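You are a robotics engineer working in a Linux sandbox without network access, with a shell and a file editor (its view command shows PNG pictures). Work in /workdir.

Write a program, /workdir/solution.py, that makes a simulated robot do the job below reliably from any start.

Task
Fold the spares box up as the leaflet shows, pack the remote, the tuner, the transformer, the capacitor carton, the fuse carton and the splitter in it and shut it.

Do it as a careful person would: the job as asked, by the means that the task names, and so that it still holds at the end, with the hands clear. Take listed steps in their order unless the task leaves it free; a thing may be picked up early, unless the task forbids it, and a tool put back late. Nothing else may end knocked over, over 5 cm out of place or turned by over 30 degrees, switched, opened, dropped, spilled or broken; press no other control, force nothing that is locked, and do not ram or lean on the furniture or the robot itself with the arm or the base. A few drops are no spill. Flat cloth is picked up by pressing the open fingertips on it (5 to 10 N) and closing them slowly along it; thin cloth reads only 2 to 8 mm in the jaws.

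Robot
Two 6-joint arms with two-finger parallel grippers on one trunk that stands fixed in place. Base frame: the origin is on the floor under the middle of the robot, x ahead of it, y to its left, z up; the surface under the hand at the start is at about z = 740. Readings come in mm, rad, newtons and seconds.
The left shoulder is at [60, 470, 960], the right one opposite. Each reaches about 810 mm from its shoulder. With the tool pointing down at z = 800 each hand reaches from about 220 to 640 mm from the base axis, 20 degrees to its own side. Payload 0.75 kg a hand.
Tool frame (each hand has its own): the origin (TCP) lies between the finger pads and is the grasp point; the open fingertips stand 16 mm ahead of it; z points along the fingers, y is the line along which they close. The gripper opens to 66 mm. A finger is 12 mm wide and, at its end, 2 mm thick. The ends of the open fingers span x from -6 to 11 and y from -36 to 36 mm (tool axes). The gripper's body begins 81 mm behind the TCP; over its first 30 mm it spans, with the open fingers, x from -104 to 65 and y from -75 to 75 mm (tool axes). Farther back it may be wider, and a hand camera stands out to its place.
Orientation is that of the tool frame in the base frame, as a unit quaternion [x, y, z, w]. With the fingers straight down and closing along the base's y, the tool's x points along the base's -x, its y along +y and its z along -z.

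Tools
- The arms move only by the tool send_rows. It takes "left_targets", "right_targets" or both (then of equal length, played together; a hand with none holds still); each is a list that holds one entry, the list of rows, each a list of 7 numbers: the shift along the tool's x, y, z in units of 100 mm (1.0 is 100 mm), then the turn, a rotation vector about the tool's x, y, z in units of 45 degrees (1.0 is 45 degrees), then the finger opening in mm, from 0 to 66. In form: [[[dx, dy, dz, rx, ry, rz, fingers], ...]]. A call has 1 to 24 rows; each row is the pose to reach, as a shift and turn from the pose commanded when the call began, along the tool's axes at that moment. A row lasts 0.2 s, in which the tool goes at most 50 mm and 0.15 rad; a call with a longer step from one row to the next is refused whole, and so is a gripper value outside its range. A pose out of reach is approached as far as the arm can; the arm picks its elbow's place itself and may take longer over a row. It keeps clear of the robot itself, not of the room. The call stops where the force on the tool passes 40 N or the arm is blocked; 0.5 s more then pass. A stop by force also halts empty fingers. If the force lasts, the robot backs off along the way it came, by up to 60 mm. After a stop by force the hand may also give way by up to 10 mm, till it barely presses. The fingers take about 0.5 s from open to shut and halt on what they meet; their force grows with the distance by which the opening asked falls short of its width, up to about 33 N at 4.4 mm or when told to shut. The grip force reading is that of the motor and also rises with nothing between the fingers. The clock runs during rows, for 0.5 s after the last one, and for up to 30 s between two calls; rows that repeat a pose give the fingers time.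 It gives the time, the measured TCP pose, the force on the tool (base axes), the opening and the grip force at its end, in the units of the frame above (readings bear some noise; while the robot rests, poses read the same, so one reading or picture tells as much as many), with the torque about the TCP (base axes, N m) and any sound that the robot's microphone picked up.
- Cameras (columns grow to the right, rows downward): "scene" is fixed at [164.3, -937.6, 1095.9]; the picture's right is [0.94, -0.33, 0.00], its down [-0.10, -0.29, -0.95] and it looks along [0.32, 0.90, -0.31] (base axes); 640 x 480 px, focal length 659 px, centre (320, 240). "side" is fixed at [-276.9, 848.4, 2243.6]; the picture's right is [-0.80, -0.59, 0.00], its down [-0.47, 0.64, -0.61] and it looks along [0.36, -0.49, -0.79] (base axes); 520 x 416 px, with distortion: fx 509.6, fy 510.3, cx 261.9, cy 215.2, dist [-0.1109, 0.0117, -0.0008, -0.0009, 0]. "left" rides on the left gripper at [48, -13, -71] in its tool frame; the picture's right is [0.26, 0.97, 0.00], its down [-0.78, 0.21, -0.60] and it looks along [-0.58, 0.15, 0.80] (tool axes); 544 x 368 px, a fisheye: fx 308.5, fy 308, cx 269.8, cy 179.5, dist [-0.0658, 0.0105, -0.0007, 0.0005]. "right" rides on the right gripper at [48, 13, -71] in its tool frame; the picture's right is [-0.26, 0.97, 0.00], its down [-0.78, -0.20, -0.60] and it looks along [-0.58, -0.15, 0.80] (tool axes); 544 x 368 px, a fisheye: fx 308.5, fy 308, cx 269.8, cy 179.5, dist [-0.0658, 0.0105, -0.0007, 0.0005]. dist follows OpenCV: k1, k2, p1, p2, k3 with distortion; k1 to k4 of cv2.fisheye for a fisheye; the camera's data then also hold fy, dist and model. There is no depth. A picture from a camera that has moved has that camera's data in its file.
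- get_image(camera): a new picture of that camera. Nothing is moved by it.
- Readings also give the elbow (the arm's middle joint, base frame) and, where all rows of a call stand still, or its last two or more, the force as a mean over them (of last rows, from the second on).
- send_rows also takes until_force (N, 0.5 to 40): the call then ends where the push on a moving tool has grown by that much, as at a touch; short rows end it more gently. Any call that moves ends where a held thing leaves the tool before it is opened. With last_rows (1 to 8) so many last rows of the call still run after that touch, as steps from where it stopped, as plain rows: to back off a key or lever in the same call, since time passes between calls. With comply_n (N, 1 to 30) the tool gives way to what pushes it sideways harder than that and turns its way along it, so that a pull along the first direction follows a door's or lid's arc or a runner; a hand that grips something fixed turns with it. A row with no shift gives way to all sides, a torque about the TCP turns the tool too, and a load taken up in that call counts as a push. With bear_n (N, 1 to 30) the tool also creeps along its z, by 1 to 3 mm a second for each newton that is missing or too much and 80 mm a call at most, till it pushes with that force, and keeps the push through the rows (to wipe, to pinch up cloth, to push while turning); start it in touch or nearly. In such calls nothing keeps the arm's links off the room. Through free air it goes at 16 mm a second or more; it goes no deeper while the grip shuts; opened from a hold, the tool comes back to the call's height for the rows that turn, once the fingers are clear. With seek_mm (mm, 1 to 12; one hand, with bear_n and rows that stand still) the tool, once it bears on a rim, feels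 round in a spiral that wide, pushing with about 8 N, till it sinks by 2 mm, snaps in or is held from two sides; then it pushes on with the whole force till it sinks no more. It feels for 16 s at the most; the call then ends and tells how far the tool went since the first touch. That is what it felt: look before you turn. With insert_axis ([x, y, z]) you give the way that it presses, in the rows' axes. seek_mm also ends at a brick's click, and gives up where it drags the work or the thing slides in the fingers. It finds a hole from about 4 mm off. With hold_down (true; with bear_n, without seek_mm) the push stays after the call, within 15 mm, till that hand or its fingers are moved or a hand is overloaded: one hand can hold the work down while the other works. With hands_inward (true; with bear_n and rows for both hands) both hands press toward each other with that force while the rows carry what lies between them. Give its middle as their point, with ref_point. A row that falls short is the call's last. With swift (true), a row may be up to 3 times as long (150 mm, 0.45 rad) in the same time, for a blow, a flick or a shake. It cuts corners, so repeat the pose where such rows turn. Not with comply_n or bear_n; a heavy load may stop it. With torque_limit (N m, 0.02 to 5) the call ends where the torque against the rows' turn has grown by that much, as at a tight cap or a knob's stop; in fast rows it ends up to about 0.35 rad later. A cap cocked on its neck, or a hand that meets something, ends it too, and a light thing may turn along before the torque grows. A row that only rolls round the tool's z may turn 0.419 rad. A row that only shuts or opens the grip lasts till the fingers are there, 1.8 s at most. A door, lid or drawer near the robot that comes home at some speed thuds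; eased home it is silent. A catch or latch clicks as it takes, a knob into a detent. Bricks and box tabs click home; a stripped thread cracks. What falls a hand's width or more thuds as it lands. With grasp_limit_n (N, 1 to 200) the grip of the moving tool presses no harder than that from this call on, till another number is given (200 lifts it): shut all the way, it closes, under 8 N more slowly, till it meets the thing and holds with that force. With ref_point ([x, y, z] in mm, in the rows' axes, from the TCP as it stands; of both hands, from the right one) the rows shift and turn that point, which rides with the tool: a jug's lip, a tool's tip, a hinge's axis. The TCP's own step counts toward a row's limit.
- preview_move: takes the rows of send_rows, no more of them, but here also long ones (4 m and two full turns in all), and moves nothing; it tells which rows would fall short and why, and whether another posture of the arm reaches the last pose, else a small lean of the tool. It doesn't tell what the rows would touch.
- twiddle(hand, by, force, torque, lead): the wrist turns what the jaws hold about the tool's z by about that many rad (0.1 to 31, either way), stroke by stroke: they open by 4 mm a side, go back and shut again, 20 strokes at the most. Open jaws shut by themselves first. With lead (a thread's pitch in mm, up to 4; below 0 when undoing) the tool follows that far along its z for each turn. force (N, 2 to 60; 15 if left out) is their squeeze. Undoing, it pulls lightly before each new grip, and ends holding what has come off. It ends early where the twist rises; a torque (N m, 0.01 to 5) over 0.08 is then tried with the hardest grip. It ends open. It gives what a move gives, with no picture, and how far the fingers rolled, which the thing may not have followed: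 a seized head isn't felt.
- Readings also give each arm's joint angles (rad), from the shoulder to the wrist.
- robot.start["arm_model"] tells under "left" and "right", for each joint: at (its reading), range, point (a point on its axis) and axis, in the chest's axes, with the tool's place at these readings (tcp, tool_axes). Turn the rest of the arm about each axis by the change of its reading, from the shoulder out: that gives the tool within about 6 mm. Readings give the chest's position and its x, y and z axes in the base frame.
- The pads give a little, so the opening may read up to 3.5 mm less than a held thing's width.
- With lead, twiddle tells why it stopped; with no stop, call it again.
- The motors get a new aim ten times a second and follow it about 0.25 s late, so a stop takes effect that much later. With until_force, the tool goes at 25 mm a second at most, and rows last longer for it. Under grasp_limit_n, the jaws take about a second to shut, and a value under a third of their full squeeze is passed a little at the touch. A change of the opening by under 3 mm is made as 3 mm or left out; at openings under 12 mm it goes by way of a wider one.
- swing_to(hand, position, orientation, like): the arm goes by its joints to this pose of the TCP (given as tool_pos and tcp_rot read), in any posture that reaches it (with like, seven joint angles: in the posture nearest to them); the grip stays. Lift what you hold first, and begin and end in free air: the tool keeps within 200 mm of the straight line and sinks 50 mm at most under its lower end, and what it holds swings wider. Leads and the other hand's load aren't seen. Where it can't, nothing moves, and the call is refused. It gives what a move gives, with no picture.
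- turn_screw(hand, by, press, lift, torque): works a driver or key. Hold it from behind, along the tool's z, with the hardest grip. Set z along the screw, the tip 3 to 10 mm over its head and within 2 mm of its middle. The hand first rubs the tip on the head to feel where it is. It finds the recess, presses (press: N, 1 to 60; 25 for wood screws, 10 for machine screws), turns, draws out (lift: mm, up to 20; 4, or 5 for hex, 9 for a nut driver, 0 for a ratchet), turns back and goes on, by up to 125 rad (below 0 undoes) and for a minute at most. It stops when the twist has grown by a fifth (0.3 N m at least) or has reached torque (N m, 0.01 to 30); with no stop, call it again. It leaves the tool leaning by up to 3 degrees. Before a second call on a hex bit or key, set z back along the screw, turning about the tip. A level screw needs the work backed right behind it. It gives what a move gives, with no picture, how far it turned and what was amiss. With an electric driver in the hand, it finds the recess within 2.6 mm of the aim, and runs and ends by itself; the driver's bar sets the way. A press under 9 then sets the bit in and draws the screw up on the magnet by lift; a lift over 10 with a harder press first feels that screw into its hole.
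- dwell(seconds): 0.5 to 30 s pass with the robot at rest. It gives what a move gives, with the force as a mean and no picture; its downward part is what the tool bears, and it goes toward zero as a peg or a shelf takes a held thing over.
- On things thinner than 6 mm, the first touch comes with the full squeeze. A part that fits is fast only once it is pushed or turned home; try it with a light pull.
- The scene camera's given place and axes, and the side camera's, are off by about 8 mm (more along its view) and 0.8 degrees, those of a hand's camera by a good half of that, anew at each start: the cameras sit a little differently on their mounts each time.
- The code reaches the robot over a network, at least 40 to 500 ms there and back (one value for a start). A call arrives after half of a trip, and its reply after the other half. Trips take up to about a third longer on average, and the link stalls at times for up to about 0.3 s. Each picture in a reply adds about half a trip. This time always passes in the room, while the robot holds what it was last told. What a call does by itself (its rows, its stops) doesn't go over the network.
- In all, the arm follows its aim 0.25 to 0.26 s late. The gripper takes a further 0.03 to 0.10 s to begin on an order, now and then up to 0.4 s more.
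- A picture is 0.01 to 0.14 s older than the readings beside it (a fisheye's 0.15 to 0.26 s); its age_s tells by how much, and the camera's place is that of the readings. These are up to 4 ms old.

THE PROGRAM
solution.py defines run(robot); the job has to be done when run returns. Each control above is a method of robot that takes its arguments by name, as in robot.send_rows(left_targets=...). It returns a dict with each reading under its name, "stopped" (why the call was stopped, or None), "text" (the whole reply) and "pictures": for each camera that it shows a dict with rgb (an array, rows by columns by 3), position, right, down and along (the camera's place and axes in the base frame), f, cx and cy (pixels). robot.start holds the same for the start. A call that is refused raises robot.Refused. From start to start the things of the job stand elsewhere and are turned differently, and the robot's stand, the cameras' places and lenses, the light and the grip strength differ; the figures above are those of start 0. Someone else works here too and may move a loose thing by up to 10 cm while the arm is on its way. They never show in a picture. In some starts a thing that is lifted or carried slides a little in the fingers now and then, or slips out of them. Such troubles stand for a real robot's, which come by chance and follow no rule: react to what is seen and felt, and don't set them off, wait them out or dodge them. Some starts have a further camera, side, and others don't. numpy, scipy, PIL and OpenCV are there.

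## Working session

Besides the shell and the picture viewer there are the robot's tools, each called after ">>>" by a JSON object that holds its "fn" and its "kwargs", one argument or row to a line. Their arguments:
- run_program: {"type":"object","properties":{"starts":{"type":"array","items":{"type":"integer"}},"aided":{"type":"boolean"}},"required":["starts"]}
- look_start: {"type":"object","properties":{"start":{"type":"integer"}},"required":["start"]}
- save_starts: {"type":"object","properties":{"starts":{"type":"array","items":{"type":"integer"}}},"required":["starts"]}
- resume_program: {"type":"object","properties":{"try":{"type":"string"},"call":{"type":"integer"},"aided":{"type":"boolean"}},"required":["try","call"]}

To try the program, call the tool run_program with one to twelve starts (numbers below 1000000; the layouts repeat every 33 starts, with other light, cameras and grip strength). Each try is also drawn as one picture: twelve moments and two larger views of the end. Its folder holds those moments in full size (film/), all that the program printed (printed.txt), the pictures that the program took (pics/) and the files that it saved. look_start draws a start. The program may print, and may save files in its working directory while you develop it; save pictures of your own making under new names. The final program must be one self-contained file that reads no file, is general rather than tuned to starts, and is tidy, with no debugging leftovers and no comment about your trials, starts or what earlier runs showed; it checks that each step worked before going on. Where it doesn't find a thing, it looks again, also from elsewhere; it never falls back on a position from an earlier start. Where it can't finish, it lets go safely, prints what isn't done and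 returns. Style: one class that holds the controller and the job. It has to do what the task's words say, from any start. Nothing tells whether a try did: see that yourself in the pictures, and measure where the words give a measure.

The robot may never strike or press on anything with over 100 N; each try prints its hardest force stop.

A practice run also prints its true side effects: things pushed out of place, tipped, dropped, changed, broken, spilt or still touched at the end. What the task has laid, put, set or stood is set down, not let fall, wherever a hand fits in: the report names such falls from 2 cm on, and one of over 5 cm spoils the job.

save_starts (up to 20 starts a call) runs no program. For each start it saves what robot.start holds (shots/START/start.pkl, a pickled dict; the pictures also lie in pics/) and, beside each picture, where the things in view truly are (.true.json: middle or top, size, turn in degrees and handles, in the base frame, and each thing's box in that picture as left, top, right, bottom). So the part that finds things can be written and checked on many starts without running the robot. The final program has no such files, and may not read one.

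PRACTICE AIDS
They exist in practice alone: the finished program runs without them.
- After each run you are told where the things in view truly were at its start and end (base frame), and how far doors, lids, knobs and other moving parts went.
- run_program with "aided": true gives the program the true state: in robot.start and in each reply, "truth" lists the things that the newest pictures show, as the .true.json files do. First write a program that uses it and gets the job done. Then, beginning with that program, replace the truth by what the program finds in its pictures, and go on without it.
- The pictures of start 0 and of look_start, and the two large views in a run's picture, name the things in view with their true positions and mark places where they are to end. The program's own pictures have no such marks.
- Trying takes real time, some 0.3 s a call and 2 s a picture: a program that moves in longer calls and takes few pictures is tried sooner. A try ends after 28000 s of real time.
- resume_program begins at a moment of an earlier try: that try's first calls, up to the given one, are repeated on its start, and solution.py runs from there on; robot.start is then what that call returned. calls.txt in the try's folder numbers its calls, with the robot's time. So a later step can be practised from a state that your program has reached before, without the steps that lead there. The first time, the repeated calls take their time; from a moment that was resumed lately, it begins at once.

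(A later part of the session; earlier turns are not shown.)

View /workdir/v/m.png

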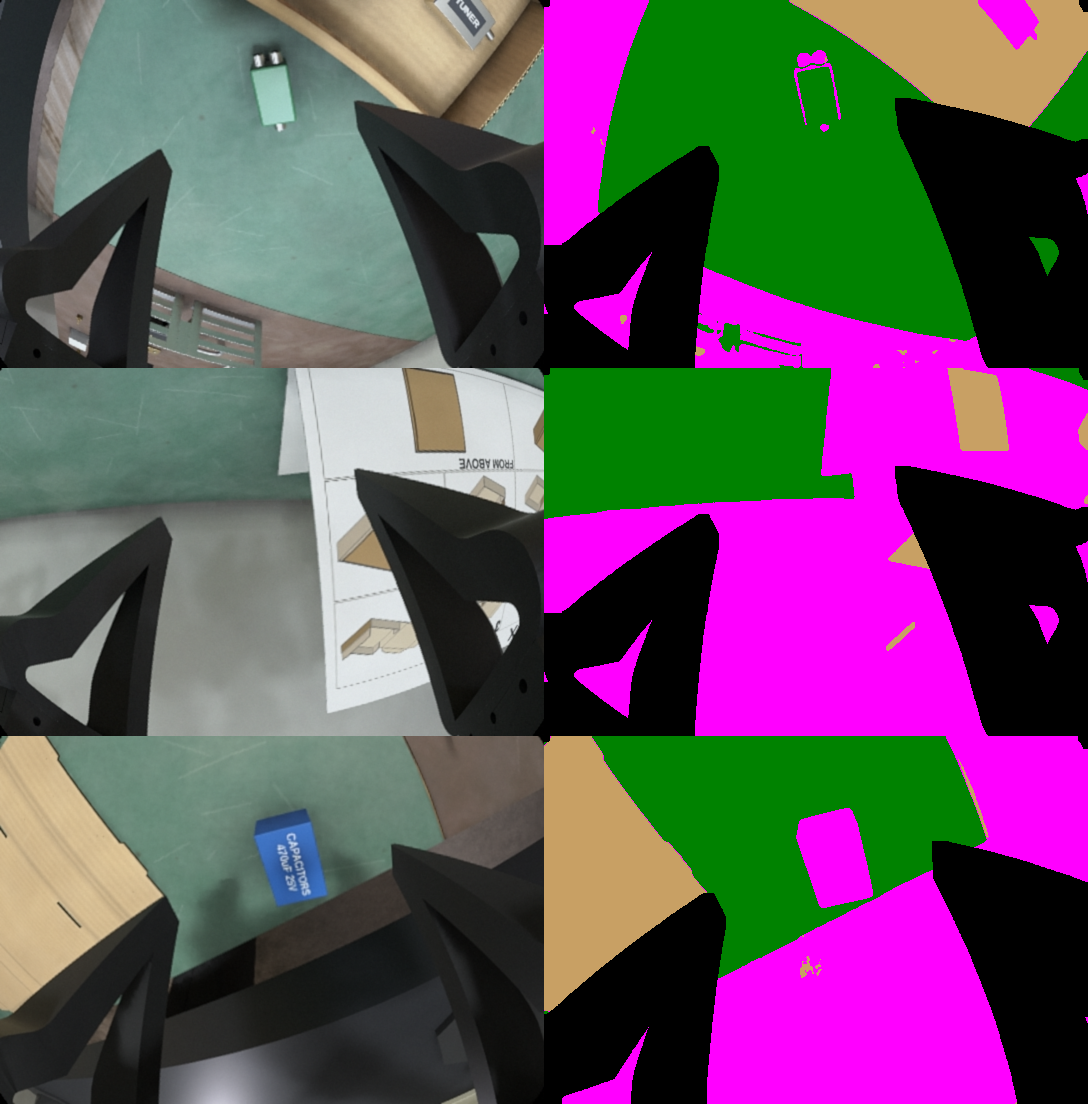

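```bash
cd /workdir; ls; wc -l src/*.py; cat src/a_head.py
```

```text
__pycache__
build
cal0.py
cal1.pkl
cal1.py
cal2.py
cal3.pkl
cal3.py
cal4.py
cam.py
cams.pkl
chk.py
col.py
collect44.py
crop.py
dP.npy
dP4.npy
design.py
dev.py
dev2.py
dry.py
dry2.py
dry3.py
dryrun.py
err.npy
fing.py
fit0.py
id.pkl
job.py
kin.py
kp0.py
lag0.py
lag1.py
lag2.py
lag3.py
lay.py
leaf.py
leaf2.py
lf
lg
load.py
load45.py
lq
ls_
mask_left.npy
mask_right.npy
mont.py
ops.py
ops2.py
ov.py
parts.py
pics
plat.py
qerr.py
reach.py
reach2.py
reach3.py
runs
sc.py
scan.pkl
shots
sol_dev.py
solution.py
src
src_050
src_052
src_057
src_058
st
st2
start0
t18.py
t27.py
t_cal.py
t_cl.py
t_col.py
t_grasp.py
t_id.py
t_id2.py
t_it.py
t_it2.py
t_leaf.py
t_map.py
t_map2.py
t_meas.py
t_pack.py
t_pack2.py
t_pack3.py
t_pl.py
t_plan.py
t_prev.py
t_prev2.py
t_prev3.py
t_prev4.py
t_prev5.py
t_prev6.py
t_pw.py
t_r.py
t_scan.py
t_scan2.py
t_seq.py
t_show.py
t_spot.py
t_spot2.py
t_vis.py
top.py
v
wing1.py
wrap.py
  304 src/a_head.py
  202 src/b_motion.py
  180 src/c_vision.py
   59 src/d_map.py
   89 src/e_work.py
  157 src/f_tray.py
  136 src/g_lid.py
  185 src/h_spares.py
   89 src/z_run.py
 1401 total
"""Folds the spares box from its flat blank, packs the six spares in it and shuts it.

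Lengths are in mm, forces in N, joint angles in rad and all other angles in degrees. The box frame has its origin on
the mat under the middle of the base, X across the box (away from the robot) and Y toward the lid.
"""
import re
from collections import namedtuple
from contextlib import suppress
from itertools import product

import cv2
import numpy as np
from scipy.spatial.transform import Rotation

X, Y, Z = np.eye(3)
TABLE = 740.0
SIDE = {'left': 1, 'right': -1}
OTHER = {'left': 'right', 'right': 'left'}


class Trouble(Exception):
    """A move was stopped or cannot be made, or a step did not work."""


# ---------------------------------------------------------------- vectors and turns

def sin(angle):
    return np.sin(np.radians(angle))


def cos(angle):
    return np.cos(np.radians(angle))


def unit(v):
    return v / (np.linalg.norm(v, axis=-1, keepdims=True) + 1e-12)


def turned(rotvec):
    return cv2.Rodrigues(np.asarray(rotvec, float))[0]


def rot(axis, angle):
    return turned(axis * np.radians(angle))


def rotvec(matrix):
    return Rotation.from_matrix(matrix).as_rotvec()


def axes(z, y):
    """Tool axes with the fingers along z, closing along y."""
    z = unit(z)
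    y = unit(y - z * (y @ z))
    return np.c_[np.cross(y, z), y, z]


def down(hand, heading=0, inward=0, ahead=0):
    """Tool axes with the fingers down. The camera looks ahead at heading 0 and toward the other arm at 90; the
    fingers lean toward the other arm by inward and away from the robot by ahead."""
    return rot(Y, -ahead) @ rot(X, -SIDE[hand] * inward) @ rot(Z, -SIDE[hand] * heading) @ rot(Y, 180)


# ---------------------------------------------------------------- arms

UPPER_ARM, FOREARM, HAND, CRANK = np.hypot(300, 60), 300.0, 199.6, np.arctan2(60, 300)
JOINT_LOW = np.array([-3.05, -1.81, 0.25, -3.05, -1.83, -3.05])
JOINT_HIGH = np.array([3.05, 1.22, 3.1, 3.05, 2.19, 3.05])
STIFFNESS = np.array([92, 300, 190, 55, 100, 15]) * 1e3
GIVE = np.array([2.2, 2.2, 0.67])  # of a hand over the bench, in mm for each newton
# Expected errors of an arm: joint zeros, shift and tilt of its foot, shift and tilt of its camera.
ARM_SPREAD = np.repeat([0.02, 0.01, 0.01, 0.05, 0.05, 0.05, 6, 0.006, 3, 0.005], [1] * 6 + [3] * 4)
TIP, TIP_OUTER, TIP_INNER = (4.4, 0, 16), (9.3, 0, 16), (-0.5, 0, 16)
FINGER = np.array([(x, y, 16 - u) for u in range(61) for x in (-0.5 - 0.21 * u, 9.3 + 0.35 * u)
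                   for y in (33 + 0.09 * u, 35.1 + 0.42 * u)])
# Balls that together enclose the gripper: centre in the tool frame and radius.
BALLS = np.array([(x, s * y, z, radius) for s in (1, -1) for x, y, z, radius in (
    (3, 34, 11, 7), (1, 32, -41, 32), (-1, 42, -88, 36), (48, 23, -77, 9), (-85, 0, -115, 31))])

# A waypoint: the tool point `at` is at p with axes R and the given opening, and pushes with `push`.
Way = namedtuple('Way', 'p R grip push at', defaults=(66, np.zeros(3), np.zeros(3)))


def way(p, R, grip, push=(0, 0, 0), at=TIP):
    return Way(np.array(p, float), R, grip, np.array(push, float), np.array(at, float))


def raised(waypoint, height):
    return waypoint._replace(p=waypoint.p + height * Z, push=np.zeros(3))


def pin(hand, x, y, force, inward=30, ahead=0):
    """The shut fingertips pressing on flat card."""
    return way((x, y, CARD), down(hand, 90, inward, ahead), 0, -force * Z, TIP_OUTER)


def jaw(R, sx, x=TIP_OUTER[0]):
    """The inside of the open fingertip that stands toward sx along X."""
    return np.array([x, 33 * np.sign(R[0, 1] * sx), 16])


def shoulder(hand):
    return np.array([60, 470 * SIDE[hand], 960.0])


def forward(hand, q):
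    """Place and axes of the tool, and a point on and the direction of each joint's axis."""
    s = -SIDE[hand]
    swing = turned(Z * s * q[0])
    fore = swing @ turned(Y * (q[1] + q[2]))
    twist = fore @ turned(Z * s * q[3])
    R = twist @ turned(Y * q[4]) @ turned(Z * s * q[5])
    elbow = shoulder(hand) + swing @ turned(Y * (q[1] + CRANK))[:, 2] * UPPER_ARM
    wrist = elbow + fore[:, 2] * FOREARM
    pivots = np.array([shoulder(hand)] * 2 + [elbow] + [wrist] * 3)
    return wrist + R[:, 2] * HAND, R, pivots, np.array(
        [s * Z, swing[:, 1], swing[:, 1], s * fore[:, 2], twist[:, 1], s * R[:, 2]])


def inverse(hand, p, R):
    """Joint angles for a tool pose, or None where it is out of reach."""
    s = -SIDE[hand]
    w = p - R[:, 2] * HAND - shoulder(hand)
    bend = (w @ w - UPPER_ARM ** 2 - FOREARM ** 2) / (2 * UPPER_ARM * FOREARM)
    if abs(bend) > 1:
        return None
    swing, bend = np.arctan2(w[1], w[0]), np.arccos(bend)
    lift = np.arctan2(np.hypot(*w[:2]), w[2]) - np.arctan2(FOREARM * np.sin(bend), UPPER_ARM + FOREARM * np.cos(bend))
    M = (turned(Z * swing) @ turned(Y * (lift + bend))).T @ R
    q = np.array([s * swing, lift - CRANK, bend + CRANK, s * np.arctan2(M[1, 2], M[0, 2]),
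                  np.arccos(np.clip(M[2, 2], -1, 1)), s * np.arctan2(M[2, 1], -M[2, 0])])
    return q if (q > JOINT_LOW).all() and (q < JOINT_HIGH).all() else None


def led(hand, q, sense, push=(0, 0, 0)):
    """The pose to command for the joints to be at q against gravity, friction (in the sense of motion) and a push."""
    p, _, pivots, directions = forward(hand, q)
    upper, fore, tool = np.diff([*pivots[1:4], p], axis=0) @ np.cross(directions[1], Z) / 300
    load1, load2 = upper + 0.65 * fore + 0.2 * tool, fore + 0.3 * tool
    sag = np.array([0, 18.8 * load1, 5.5 * load2, 0, 8.6 * tool, 0])
    friction = np.array([4.0, 2.6 + 8.0 * abs(load1), 4.0 + 3.8 * abs(load2), 2.6, 1.2, 5.0])
    lead = (friction * sense - sag) / 1e3 + np.cross(directions, p - pivots) @ push / STIFFNESS
    return forward(hand, q + lead)[:2]


def clearance(hand, q, push=(0, 0, 0)):
    """How far the gripper, as it is commanded, stays from the robot's platform and from its arm's foot."""
    p, R = led(hand, q, 0, push)
    x, y, z = (p + BALLS[:, :3] @ R.T).T
    platform, foot = (x - 175, z - 834), (np.hypot(x - 60, abs(y) - 470) - 103, z - 896)
    return (np.linalg.norm(np.maximum([platform, foot], 0), axis=1) - BALLS[:, 3]).min()


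def bumps(waypoint, points):
    """How many of the points the hand would run into."""
    x, y, z = ((points - waypoint.p) @ waypoint.R + waypoint.at).T
    back, y = 16 - z, abs(y)
    fingers = ((back > 0) & (back < 97) & (abs(x - 4 - 0.07 * back) < 9 + 0.28 * back)
               & (y < waypoint.grip / 2 + 5 + 0.42 * back))
    rail = (back > 92) & (abs(x) < 38) & (y < 80)
    cameras = (back > np.where(x > 0, 70, 92)) & (x > -110) & (x < 70) & (y < 40)
    return ((fingers | rail | cameras) & (back < 300)).sum()


def true_pose(hand, q, errors):
    p, R = forward(hand, q + errors[:6])[:2]
    tilt = turned(errors[9:12])
    return shoulder(hand) + errors[6:9] + tilt @ (p - shoulder(hand)), tilt @ R


def project(view, points, eye, R):
    """Pixels of points in a hand's fisheye camera."""
    local = (points - eye) @ R
    radius = np.hypot(local[..., 0], local[..., 1]) + 1e-9
    t = np.arctan2(radius, local[..., 2])
    scale = t * np.polyval([*view.lens['dist'][::-1], 1], np.minimum(t * t, 2)) / radius
    return local[..., :2] * scale[..., None] * [view.lens['f'], view.lens['fy']] + [view.lens['cx'], view.lens['cy']]


def silhouette(view, pixels):
    """The part of a picture that the box covers, given the pixels of its rim's points."""
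    covered = np.zeros_like(view.kind)
    for panel in range(len(PANELS)):
        cv2.fillPoly(covered, [np.int32(pixels[RIM_PANEL == panel] * 4)], 1, shift=2)
    return covered


def pick(image, pixels, smooth=False):
    """Values of an image at pixels, 0 outside it."""
    grid = np.float32(pixels if pixels.ndim == 3 else pixels[None])
    values = cv2.remap(image, grid, None, cv2.INTER_LINEAR if smooth else cv2.INTER_NEAREST)
    return values if pixels.ndim == 3 else values[0]


def grid(xs, ys):
    """Points on the mat, x along the rows and y along the columns."""
    return np.stack(np.meshgrid(xs, ys, [TABLE], indexing='ij'), -1)[:, :, 0]


def within(points, x, y, turn, length, width):
    """Whether points lie over a rectangle."""
    return (abs(((points - [x, y, 0]) @ rot(Z, turn))[..., :2]) <= [length / 2, width / 2]).all(-1)


# A picture with the joint angles it was taken at, its redness, blueness and brightness relative to the mat's, an
# image in which card stands out against mat, how near each pixel is to a sharp edge, and what it shows.
View = namedtuple('View', 'hand q lens tint contrast sharp kind')
UNSEEN, MAT, CARDBOARD, THING = range(4)
MAT_TINT, GREY = np.array([-0.21, -0.11, 4.8]), np.array([0.19, 0.1, 0])
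CELL = 4
BENCH = grid(np.arange(100, 760, CELL), np.arange(-760, 700, CELL))

# The spares in the order of packing: size of the body, redness, blueness and brightness, and place in the box.
Spare = namedtuple('Spare', 'length width height colour place')
SPARES = {'remote': Spare(130, 42, 18, (-0.1, 0.2, -0.45), (0, 57)),
          'tuner': Spare(54, 38, 17, (0, -0.1, 0.15), (66, 1)),
          'transformer': Spare(40, 34, 30, (0.1, -0.65, -0.12), (-72, 1)),
          'capacitor carton': Spare(55, 36, 30, (-0.55, 0.55, 0), (-8, 1)),
          'fuse carton': Spare(50, 30, 22, (0.8, -0.05, 0.12), (-35, -45)),
          'splitter': Spare(52, 26, 20, (-0.62, -0.35, 0.05), (35, -45))}


# ---------------------------------------------------------------- the box

CARD = 2.6
NAME = {-1: 'near', 1: 'far'}


def ear(sx, sy):
    return f"{NAME[sx]} {'back' if sy > 0 else 'front'} ear"


def after(angle, *groups):
    """The groups of rising angles without the angles up to this one."""
    return [[a for a in group if a > angle] for group in groups if group[-1] > angle]


def mirrored(corners):
    return corners + [(-x, y) for x, y in corners[::-1]]


def panels():
    """Each panel of the flat blank: parent, direction away from its hinge, the hinge's distance and the outline."""
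    table = {
        'base': (None, Y, 0, mirrored([(116.5, -91.6), (116.5, 91.6)])),
        'front wall': ('base', -Y, 91.6, mirrored([(117.5, -91.6), (117.5, -139.7)])),
        'wall top': ('front wall', -Y, 139.7, mirrored([(114.2, -139.7), (114, -146.3)])),
        'inner wall': ('wall top', -Y, 146.3, mirrored(
            [(114, -146.3), (111.2, -191.2), (82.3, -191.2), (80.7, -194.2), (49, -194.2), (47.3, -191.2)])),
        'back wall': ('base', Y, 91.6, mirrored([(116.8, 91.6), (116.8, 139.6)])),
        'lid': ('back wall', Y, 139.6, mirrored([(112.5, 139.6), (112.5, 312.5)])),
        'flap': ('lid', Y, 312.5, mirrored([(107.7, 312.5), (96.3, 352.3)]))}
    for sx, name in NAME.items():
        for part, parent, away, hinge, corners in (
                ('side', 'base', sx * X, 116.5, [(116.5, -88.3), (164.5, -88.3), (164.5, 88.3), (116.5, 88.3)]),
                ('front ear', name + ' side', -Y, 88.3,
                 [(120, -88.3), (120, -147.2), (152.7, -147.2), (162.7, -127.3), (162.7, -88.3)]),
                ('back ear', name + ' side', Y, 88.3,
                 [(119.5, 88.3), (119.5, 144.2), (153, 144.2), (162.7, 124.3), (162.7, 88.3)]),
                ('wing', 'lid', sx * X, 112, [(112.5, 145.7), (119, 147.3), (128.3, 152.7), (136.3, 161.7),
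                                              (144.7, 175), (152.3, 190), (152.3, 290.3), (112.5, 306)])):
            table[f'{name} {part}'] = (parent, away, hinge, [(sx * x, y) for x, y in corners])
    return table


def rim_points():
    """Points round all panels of the flat blank: place, outward normal, panel, and whether clear of a corner."""
    rows = []
    for panel, (*_, corners) in enumerate(PANELS.values()):
        corners = np.c_[corners, np.full(len(corners), CARD / 2)]
        sense = np.sign(cv2.contourArea(np.float32(corners[:, :2]), True))
        for a, b in zip(corners, np.roll(corners, -1, 0)):
            for k, p in enumerate(np.linspace(a, b, int(np.linalg.norm(b - a) / 5) + 1, endpoint=False)):
                rows.append((p, sense * np.cross(unit(b - a), Z), panel, k > 0))
    return map(np.array, zip(*rows))


PANELS = panels()
RIM, RIM_NORMAL, RIM_PANEL, RIM_PLAIN = rim_points()
# The state: both arms' errors, the box's x, y and turn, and the angle of each hinge.
ARM = {'left': slice(0, 18), 'right': slice(18, 36)}
POSE = slice(36, 39)
HINGE = {name: 39 + k for k, name in enumerate(list(PANELS)[1:])}
STATE_SIZE = 39 + len(HINGE)


def lid_frame(wall, lid):
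    """The lid's hinge, its direction away from that and its inward normal, at these angles of back wall and lid."""
    return np.array([0, 91.6 + 48 * cos(wall), CARD / 2 + 48 * sin(wall)]), *rot(X, wall + lid).T[1:]


def folded_rim(state):
    """The rim's points in the base frame, with their outward normals and their panels' normals."""
    x, y, turn = state[POSE]
    frames = {'base': (rot(Z, turn), np.array([x, y, TABLE]))}
    for name, index in HINGE.items():
        parent, away, distance, _ = PANELS[name]
        R, origin = frames[parent]
        hinge, fold = away * distance + Z * CARD / 2, rot(np.cross(away, Z), state[index])
        frames[name] = R @ fold, origin + R @ (hinge - fold @ hinge)
    R, origin = (np.array(column)[RIM_PANEL] for column in zip(*frames.values()))
    return np.einsum('nij,nj->ni', R, RIM) + origin, np.einsum('nij,nj->ni', R, RIM_NORMAL), R[:, :, 2]
```

```bash
cd /workdir; cat src/b_motion.py src/c_vision.py
```

```text
# Looks for the first survey: x, distance from the middle, z, and heading, inward and ahead as in down().
SURVEY = [(330, 200, 1000, 0, 10, -10), (310, 150, 930, -30, 40, 0), (490, 470, 1010, -75, 35, 15),
          (430, 460, 1050, -15, 15, -15), (280, 500, 1010, 50, -20, -15), (490, 490, 1040, 115, -20, 0),
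          (400, 210, 920, 165, -15, 20), (450, -10, 900, 105, 40, -5), (310, 130, 890, 20, -5, -5)]
OVERVIEW = [look for look in SURVEY if look[2] >= 1000]


class Job:
    """The controller of both arms, what they have seen, and the job."""

    def __init__(self, robot):
        self.robot = robot
        self.state = np.zeros(STATE_SIZE)
        self.state[POSE] = 390, -100, 0
        self.clicks, self.loaded, self.margin = 0, False, 8
        self.read(robot.start)
        self.aim, self.command, self.sense, self.mount, self.fingers, self.spares = {}, {}, {}, {}, {}, {}
        for hand in SIDE:
            p, R = self.reading[hand]
            lens = robot.start['pictures'][hand]
            self.mount[hand] = (R.T @ (lens['position'] - p),
                                turned(rotvec(R.T @ np.c_[lens['right'], lens['down'], lens['along']])))
            self.sense[hand] = np.zeros(6)
            self.command[hand] = p + [2, 0, 9], down(hand)
            self.aim[hand] = Way(p, R)

    # ------------------------------------------------------------ moving

    def read(self, reply):
        self.reply = reply
        self.clicks += str(reply.get('heard')).count('click')
        self.joints = {hand: np.delete(reply[hand + '_joint angles'], 2) for hand in SIDE}
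        self.reading = {hand: (np.array(reply[hand + '_tool_pos']),
                               Rotation.from_quat(reply[hand + '_tcp_rot']).as_matrix()) for hand in SIDE}

    def wait(self, seconds):
        self.read(self.robot.dwell(seconds=seconds))

    def pose(self, hand):
        return true_pose(hand, self.joints[hand], self.state[ARM[hand]])

    def tip(self, hand):
        """Where the point of the tool that was last aimed has got to."""
        p, R = self.pose(hand)
        return p + R @ self.aim[hand].at

    def opening(self, hand):
        return self.reply[hand + '_opening']

    def solve(self, hand, way):
        """Joint readings at which the hand truly is at the waypoint, or None where it is out of reach."""
        errors = self.state[ARM[hand]]
        tilt = turned(errors[9:12]).T
        p = shoulder(hand) + tilt @ (way.p - way.R @ way.at - shoulder(hand) - errors[6:9])
        q = inverse(hand, p, tilt @ way.R)
        return None if q is None else q - errors[:6]

    def joints_for(self, hand, way):
        """As solve(), with the hand leaning away from the robot's body as far as the margin needs."""
        q = self.solve(hand, way)
        if q is None:
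            raise Trouble(f'the {hand} hand cannot reach {way.p.round()}')
        for lean in range(1, 15):
            room = clearance(hand, q, way.push)
            leaning = self.solve(hand, way._replace(R=rot(Y, lean) @ way.R)) if room < self.margin else None
            if leaning is None or clearance(hand, leaning, way.push) < room:
                break
            q = leaning
        return q

    def samples(self, paths, speed, turn):
        """The waypoints of both hands, cut into steps of one row: for each row, hand -> waypoint."""
        rows = [{hand: self.aim[hand] for hand in paths}]
        for i in range(max(map(len, paths.values()))):
            legs = {}
            for hand, path in paths.items():
                a, b = rows[-1][hand], path[min(i, len(path) - 1)]
                legs[hand] = a._replace(p=a.p + a.R @ np.subtract(b.at, a.at)), b, rotvec(a.R.T @ b.R)
            count = max(max(np.linalg.norm(b.p - a.p) / speed, np.degrees(np.linalg.norm(spin)) / turn)
                        for a, b, spin in legs.values())
            for u in np.linspace(0, 1, int(count) + 2)[1:]:
                rows.append({hand: b._replace(p=a.p + (b.p - a.p) * u, R=a.R @ turned(spin * u),
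                                              push=a.push + (b.push - a.push) * u)
                             for hand, (a, b, spin) in legs.items()})
        return rows[1:]

    def commands(self, rows):
        """For each row, hand -> pose to command and waypoint; too long steps are split."""
        last = {hand: (self.command[hand], self.joints_for(hand, self.aim[hand])) for hand in rows[0]}
        for row in rows:
            legs = {}
            for hand, way in row.items():
                (p0, R0), q0 = last[hand]
                q = self.joints_for(hand, way)
                self.sense[hand] = np.clip(self.sense[hand] + (q - q0) / 0.001, -1, 1)
                p, R = led(hand, q, self.sense[hand], way.push)
                legs[hand], last[hand] = (p0, R0, p - p0, rotvec(R0.T @ R)), ((p, R), q)
            count = max(max(np.linalg.norm(leg[2]) / 48, np.linalg.norm(leg[3]) / 0.145) for leg in legs.values())
            for u in np.linspace(0, 1, int(count) + 2)[1:]:
                yield {hand: ((p0 + shift * u, R0 @ turned(spin * u)), row[hand])
                       for hand, (p0, R0, shift, spin) in legs.items()}

    def send(self, rows):
        """Plays up to 24 rows of commands(). A stop is harmless where card slid off the fingers, or where the
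        reading of a hand that holds the box down passed the limit; then it gives the number of that row."""
        targets = {}
        for hand in rows[0]:
            p0, R0 = self.command[hand]
            targets[hand + '_targets'] = [[
                np.r_[R0.T @ (p - p0) / 100, rotvec(R0.T @ R) / (np.pi / 4), way.grip].tolist()
                for (p, R), way in (row[hand] for row in rows)]]
        try:
            self.read(self.robot.send_rows(**targets))
        except self.robot.Refused as refusal:
            raise Trouble(refusal) from refusal
        stopped = self.reply['stopped'] or ''
        short = {hand: f'the {hand} hand is out of reach in {row}' for hand in SIDE
                 for key, row in self.reply.items() if key.startswith(hand + ' hand out of reach')}
        reason = stopped or ' and '.join(short.values())
        harmless = ('left the tool' in stopped and not self.loaded or
                    any(f'{hand} hand): the force' in stopped and self.aim[hand].push[2] < -17 for hand in SIDE))
        last = next(map(int, re.findall(r'row (\d+)', reason)), None)
        self.margin += 3 * len(short)
        for hand in rows[0]:
            self.command[hand], self.aim[hand] = rows[:last][-1][hand]
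        for hand in SIDE if stopped else short:
            self.command[hand] = led(hand, self.joints[hand], 0)
            if not harmless:
                self.aim[hand] = Way(*self.pose(hand), self.aim[hand].grip)
        if reason and not harmless:
            raise Trouble(reason)
        return last

    def move(self, paths, speed=25, turn=6.5, hold=0, trim=False):
        """Plays hand -> waypoint(s) together at up to speed and turn per row, then stays for hold rows.
        With trim the hands end in free air, and what they are off by is made up for from then on."""
        paths = {hand: path if isinstance(path, list) else [path] for hand, path in paths.items()}
        rows = self.samples(paths, speed, turn)
        rows, stops = list(self.commands(rows + rows[-1:] * hold)), 0
        while rows:
            last = self.send(rows[:24])
            stops += last is not None
            if stops > 5:
                self.aim = {hand: Way(*self.pose(hand), self.aim[hand].grip) for hand in SIDE}
                raise Trouble(self.reply['stopped'])
            rows = rows[24:] if last is None else list(self.commands(
                [self.aim | {hand: row[hand][1] for hand in row} for row in rows[last - 1:]]))
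        for hand in paths if trim else ():
            self.command[hand] = led(hand, self.joints[hand], self.sense[hand])

    def travel(self, goals, speed=42, **options):
        """Goes through free air: the tool on a straight line, turning as it does when the joints go straight."""
        ends = {hand: [self.joints_for(hand, way) for way in (self.aim[hand], goal)] for hand, goal in goals.items()}
        shares = np.linspace(0, 1, int(max(abs(b - a).max() for a, b in ends.values()) / 0.12) + 2)[1:-1]
        paths = {}
        for hand, (a, b) in ends.items():
            errors, paths[hand] = self.state[ARM[hand]], []
            first, last = true_pose(hand, a, errors)[0], true_pose(hand, b, errors)[0]
            for u in shares:
                swung = Way(*true_pose(hand, a + (b - a) * u, errors), goals[hand].grip)
                straight = swung._replace(p=first + (last - first) * u)
                q = self.solve(hand, straight)
                paths[hand].append(straight if q is not None and q[4] > 0.25 else swung)
            paths[hand].append(goals[hand])
        self.move(paths, speed, 8, **options)

    def rest(self, *hands):
        self.travel({hand: Way(np.array([330, 400 * SIDE[hand], 1030.0]), down(hand, 20)) for hand in hands})

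    def airborne(self, hand, waypoint):
        """A waypoint in free air, leaning away from the shoulder as far as the reach needs."""
        axis = unit(np.cross(waypoint.p - shoulder(hand), Z))
        for lean in range(0, 60, 3):
            leaning = waypoint._replace(R=rot(axis, lean) @ waypoint.R, push=np.zeros(3))
            q = self.solve(hand, leaning)
            if q is not None and q[2] > 0.75 and q[1] < 1.05:
                return leaning
        return waypoint

    def lift(self, *hands):
        """Stops pushing sideways and goes straight up till the fingers are clear of the tray."""
        aims = {hand: self.aim[hand] for hand in hands}
        self.move({hand: [aim._replace(push=aim.push * Z), raised(aim, max(TABLE + 90 - aim.p[2], 10))]
                   for hand, aim in aims.items()})

    def let_go(self, *hands):
        """Opens the fingers a little where they are and takes the hands up."""
        loose = {hand: way(self.tip(hand), self.aim[hand].R, min(self.opening(hand) + 12, 66), at=self.aim[hand].at)
                 for hand in hands}
        self.move(loose, hold=2)
        self.move({hand: self.airborne(hand, raised(w, max(TABLE + 90 - w.p[2], 40))) for hand, w in loose.items()},
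                  12, trim=True)


    def attempt(self, action, *arguments):
        """Does an action and tells whether it ran to its end; if not, the hands let go."""
        try:
            action(*arguments)
        except Trouble:
            self.let_go(*SIDE)
            return False
        return True
    # ------------------------------------------------------------ seeing the box

    def snap(self, *hands):
        """Once the arms are still, each hand's joint angles and picture."""
        self.wait(0.7)
        return [(hand, self.joints[hand], self.robot.get_image(camera=hand)['pictures'][hand]) for hand in hands]

    def view(self, hand, q, picture):
        """Sorts a picture's pixels by their colour relative to the mat's."""
        rgb = cv2.GaussianBlur(np.float32(picture['rgb']), (0, 0), 0.7)
        red, green, blue = cv2.split(np.log(cv2.GaussianBlur(rgb, (0, 0), 0.7) + 8))
        tint = np.dstack([red - green, blue - green, (red + green + blue) / 3])
        greenish = (np.linalg.norm(tint[..., :2] - MAT_TINT[:2], axis=2) < 0.12) & (rgb[..., 1] > 60)
        tint -= np.median(tint[greenish], axis=0) if greenish.sum() > 500 else MAT_TINT
        kind = np.full(tint.shape[:2], THING, np.uint8)
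        kind[(np.linalg.norm(tint[..., :2], axis=2) < 0.11) & (rgb[..., 1] > 25)] = MAT
        kind[(tint[..., 0] > 0.14) & (tint[..., 0] < 0.55) & (tint[..., 1] < -0.04) & (tint[..., 1] > -0.35)
             & (rgb[..., 0] > 45)] = CARDBOARD
        kind[self.fingers[hand]] = UNSEEN
        slope = np.minimum(np.hypot(*np.gradient(red)) / 0.06, 1) * (kind != UNSEEN)
        sharp = cv2.GaussianBlur(cv2.dilate(np.float32(slope), np.ones((3, 3))), (0, 0), 1) - 0.45
        return View(hand, q, picture, tint, rgb[..., 0] - 0.6 * rgb[..., 1], sharp * (kind != UNSEEN), kind)

    def camera(self, view, state=None):
        errors = (self.state if state is None else state)[ARM[view.hand]]
        p, R = true_pose(view.hand, view.q, errors)
        place, mount = self.mount[view.hand]
        return p + R @ (place + errors[12:15]), R @ turned(errors[15:]) @ mount

    def outline(self, view):
        """The rim's points that should stand out against the mat: index, offset to the face in sight, pixel and
        outward direction in the picture."""
        camera = self.camera(view)
        middle, outward, normal = folded_rim(self.state)
        face = np.sign(((camera[0] - middle) * normal).sum(1))[:, None] * CARD / 2
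        points = middle + face * normal
        pixels = project(view, points, *camera)
        along = unit(project(view, points + np.cross(outward, normal), *camera) - pixels)
        across = project(view, points + outward, *camera) - pixels
        across = unit(across - along * (across * along).sum(1, keepdims=True))
        covered = silhouette(view, pixels)
        inside, close, beyond = (pick(covered, pixels + step * across) > 0 for step in (-3, 2, 4))
        index = np.flatnonzero(RIM_PLAIN & (pick(view.kind, pixels) != UNSEEN) & inside & ~close & ~beyond)
        return index, face[index], pixels[index], across[index]

    def edges(self, view, reach):
        """As outline(), with the pixels moved by up to reach to where card meets mat in the picture."""
        index, face, pixels, across = self.outline(view)
        if not len(index):
            return index, face, pixels, across
        steps = np.arange(-reach - 4, reach + 4.1, 0.5)
        scan = pixels[:, None] + across[:, None] * steps[:, None]
        contrast, kind = pick(view.contrast, scan, smooth=True), pick(view.kind, scan)
        drop = (contrast[:, 7:-9] - contrast[:, 9:-7]) * (kind[:, 3:-13] == CARDBOARD) * (kind[:, 16:] == MAT)
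        best = drop[:, 1:-1].argmax(1)
        a, b, c = (drop[np.arange(len(index)), best + k] for k in range(3))
        good = (b > 4) & (np.minimum(a, c) > 0) & (b >= np.maximum(a, c))
        offset = steps[best + 9] + 0.25 * (a - c) / np.minimum(a - 2 * b + c, -1e-6)
        return index[good], face[good], (pixels + across * offset[:, None])[good], across[good]

    def misses(self, state, views, found):
        """How many pixels the rim at this state lies outside the edges found."""
        middle, _, normal = folded_rim(state)
        return np.concatenate([
            ((project(view, middle[index] + face * normal[index], *self.camera(view, state)) - pixels) * across).sum(1)
            for view, (index, face, pixels, across) in zip(views, found)])

    def fit(self, views, spread, reaches):
        """Adjusts the state, each entry within about its spread, till the box's outline lies on the pictures' edges.
        Gives the share of the outline that is found in its place."""
        prior, free = self.state.copy(), np.flatnonzero(spread)
        for reach in reaches:
            found = [self.edges(view, reach) for view in views]
            for _ in range(2):
                miss = self.misses(self.state, views, found)
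                slopes = np.array([self.misses(self.state + step, views, found) - miss
                                   for step in np.diag(spread)[free] / 1e3]) * 1e3
                weighted = slopes / (1 + (4 * miss / reach) ** 2) / (reach / 2) ** 2
                drift = (self.state - prior)[free] / spread[free]
                self.state[free] -= spread[free] * np.linalg.solve(weighted @ slopes.T + np.eye(len(free)),
                                                                   weighted @ miss + drift)
        return (abs(miss) < 1.5).sum() / (1 + sum(len(self.outline(view)[0]) for view in views))

    def search(self, views, width, turn):
        """Moves the box's model, by up to width and turn, to where it has most card inside and mat outside."""
        middle, outward, _ = (column[RIM_PLAIN][::6] for column in folded_rim(self.state))
        origin, shifts = np.r_[self.state[POSE][:2], 0], np.arange(-width, width + 1, 10)
        shifts = np.stack(np.meshgrid(shifts, shifts, [0]), -1).reshape(-1, 1, 3)
        turns = np.arange(-turn, turn + 1, 4)
        scores = np.zeros((len(turns), len(shifts)))
        for view in views:
            evidence = np.float32(view.kind == CARDBOARD) - (view.kind == MAT)
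            for score, angle in zip(scores, turns):
                for sign in (1, -1):
                    points = (middle - sign * 10 * outward - origin) @ rot(Z, angle).T + origin + shifts
                    score += sign * pick(evidence, project(view, points, *self.camera(view))).sum(1)
        i, k = np.unravel_index(scores.argmax(), scores.shape)
        self.state[POSE] += *shifts[k, 0, :2], turns[i]

    def scan(self, views, hinges, before, meant):
        """Sets hinges to the angles that a step was meant to leave, unless the pictures show it got less far."""
        rims = []
        for self.state[hinges] in (before, meant):
            rims.append(folded_rim(self.state)[0])
        moved, span = np.linalg.norm(rims[1] - rims[0], axis=1) > 8, abs(meant - before).max()
        scores = {}
        for short in np.arange(-9, span + 3, 3):
            self.state[hinges] = meant + (before - meant) * short / max(span, 1)
            rim, scores[short] = folded_rim(self.state)[0], -0.7 * abs(short)
            for view in views:
                pixels = project(view, rim, *self.camera(view))
                wrong = view.kind == np.where(silhouette(view, pixels), MAT, CARDBOARD)
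                scores[short] += 40 * pick(view.sharp, pixels, smooth=True) @ moved - wrong.sum()
        short = max(scores, key=scores.get)
        self.state[hinges] = meant + (before - meant) * (short / span if short > 15 else 0)

    def measure(self, views, expected):
        """Measures the box's place and hinges; expected gives the angles that the last step was meant to leave.
        Tells whether the box was found; if not, the state stays as it was."""
        hinges, before = [HINGE[panel] for panel in expected], self.state.copy()
        spread = np.r_[np.zeros(POSE.start), 10, 10, 4, np.full(len(HINGE), 1.5)]
        spread[hinges] = 8
        for width in (0, 130):
            if width:
                self.state[hinges] = list(expected.values())
                self.search(views, width, 28)
            for reaches in ((25, 15, 8), (15, 8, 5, 3)):
                if hinges:
                    self.scan(views, hinges, before[hinges], np.array(list(expected.values())))
                self.share = self.fit(views, spread, reaches)
            if self.share > 0.42:
                return True
            self.state[:] = before
        return False

    def look(self, expected=()):
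        """As measure(), with both hands above the box; where it is not found, from farther off and from aside."""
        for x, y, z, lean in ((-25, 210, 290, 0), (-25, 280, 320, 0), (30, 150, 320, -10)):
            self.travel({hand: self.airborne(hand, self.based(way((x, 20 + y * s, z), down(hand, 90, lean), 66)))
                         for hand, s in SIDE.items()}, trim=True)
            views = [self.view(*shot) for shot in self.snap(*SIDE)]
            if self.measure(views, dict(expected)):
                return views
        raise Trouble('the box is lost from sight')

    def tour(self, hand, looks):
        """Takes pictures with one hand from several places."""
        shots = []
        self.rest(hand)
        for x, y, z, *lean in looks:
            self.travel({hand: Way(np.array([x, y * SIDE[hand], z], float), down(hand, *lean))})
            shots += self.snap(hand)
        self.rest(hand)
        return shots

    def survey(self):
        """Looks at the mat from all round with each hand; what is dark in most of its pictures are its fingers."""
        views = []
        self.rest(*SIDE)
        for hand in SIDE:
            shots = self.tour(hand, SURVEY)
            dark = np.percentile([picture['rgb'].max(2) for *_, picture in shots], 70, axis=0) < 75
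            self.fingers[hand] = cv2.dilate(np.uint8(dark), np.ones((9, 9))) > 0
            views += [self.view(*shot) for shot in shots]
        return views

    def calibrate(self, views):
        """Finds the flat blank and, from its outline, the errors of both arms and their cameras.
        Tells whether it was found; if not, the state stays as it was."""
        before = self.state.copy()
        self.search(views[::len(SURVEY)], 200, 48)
        spread = np.r_[ARM_SPREAD, ARM_SPREAD, 50, 50, 15, np.zeros(len(HINGE))]
        self.share = self.fit(views, spread, (60, 40, 25, 15, 8, 5, 3, 3))
        if self.share < 0.55:
            self.state[:] = before
            return False
        for hand in SIDE:
            self.aim[hand] = Way(*true_pose(hand, inverse(hand, *self.aim[hand][:2]), self.state[ARM[hand]]))
        return True
```

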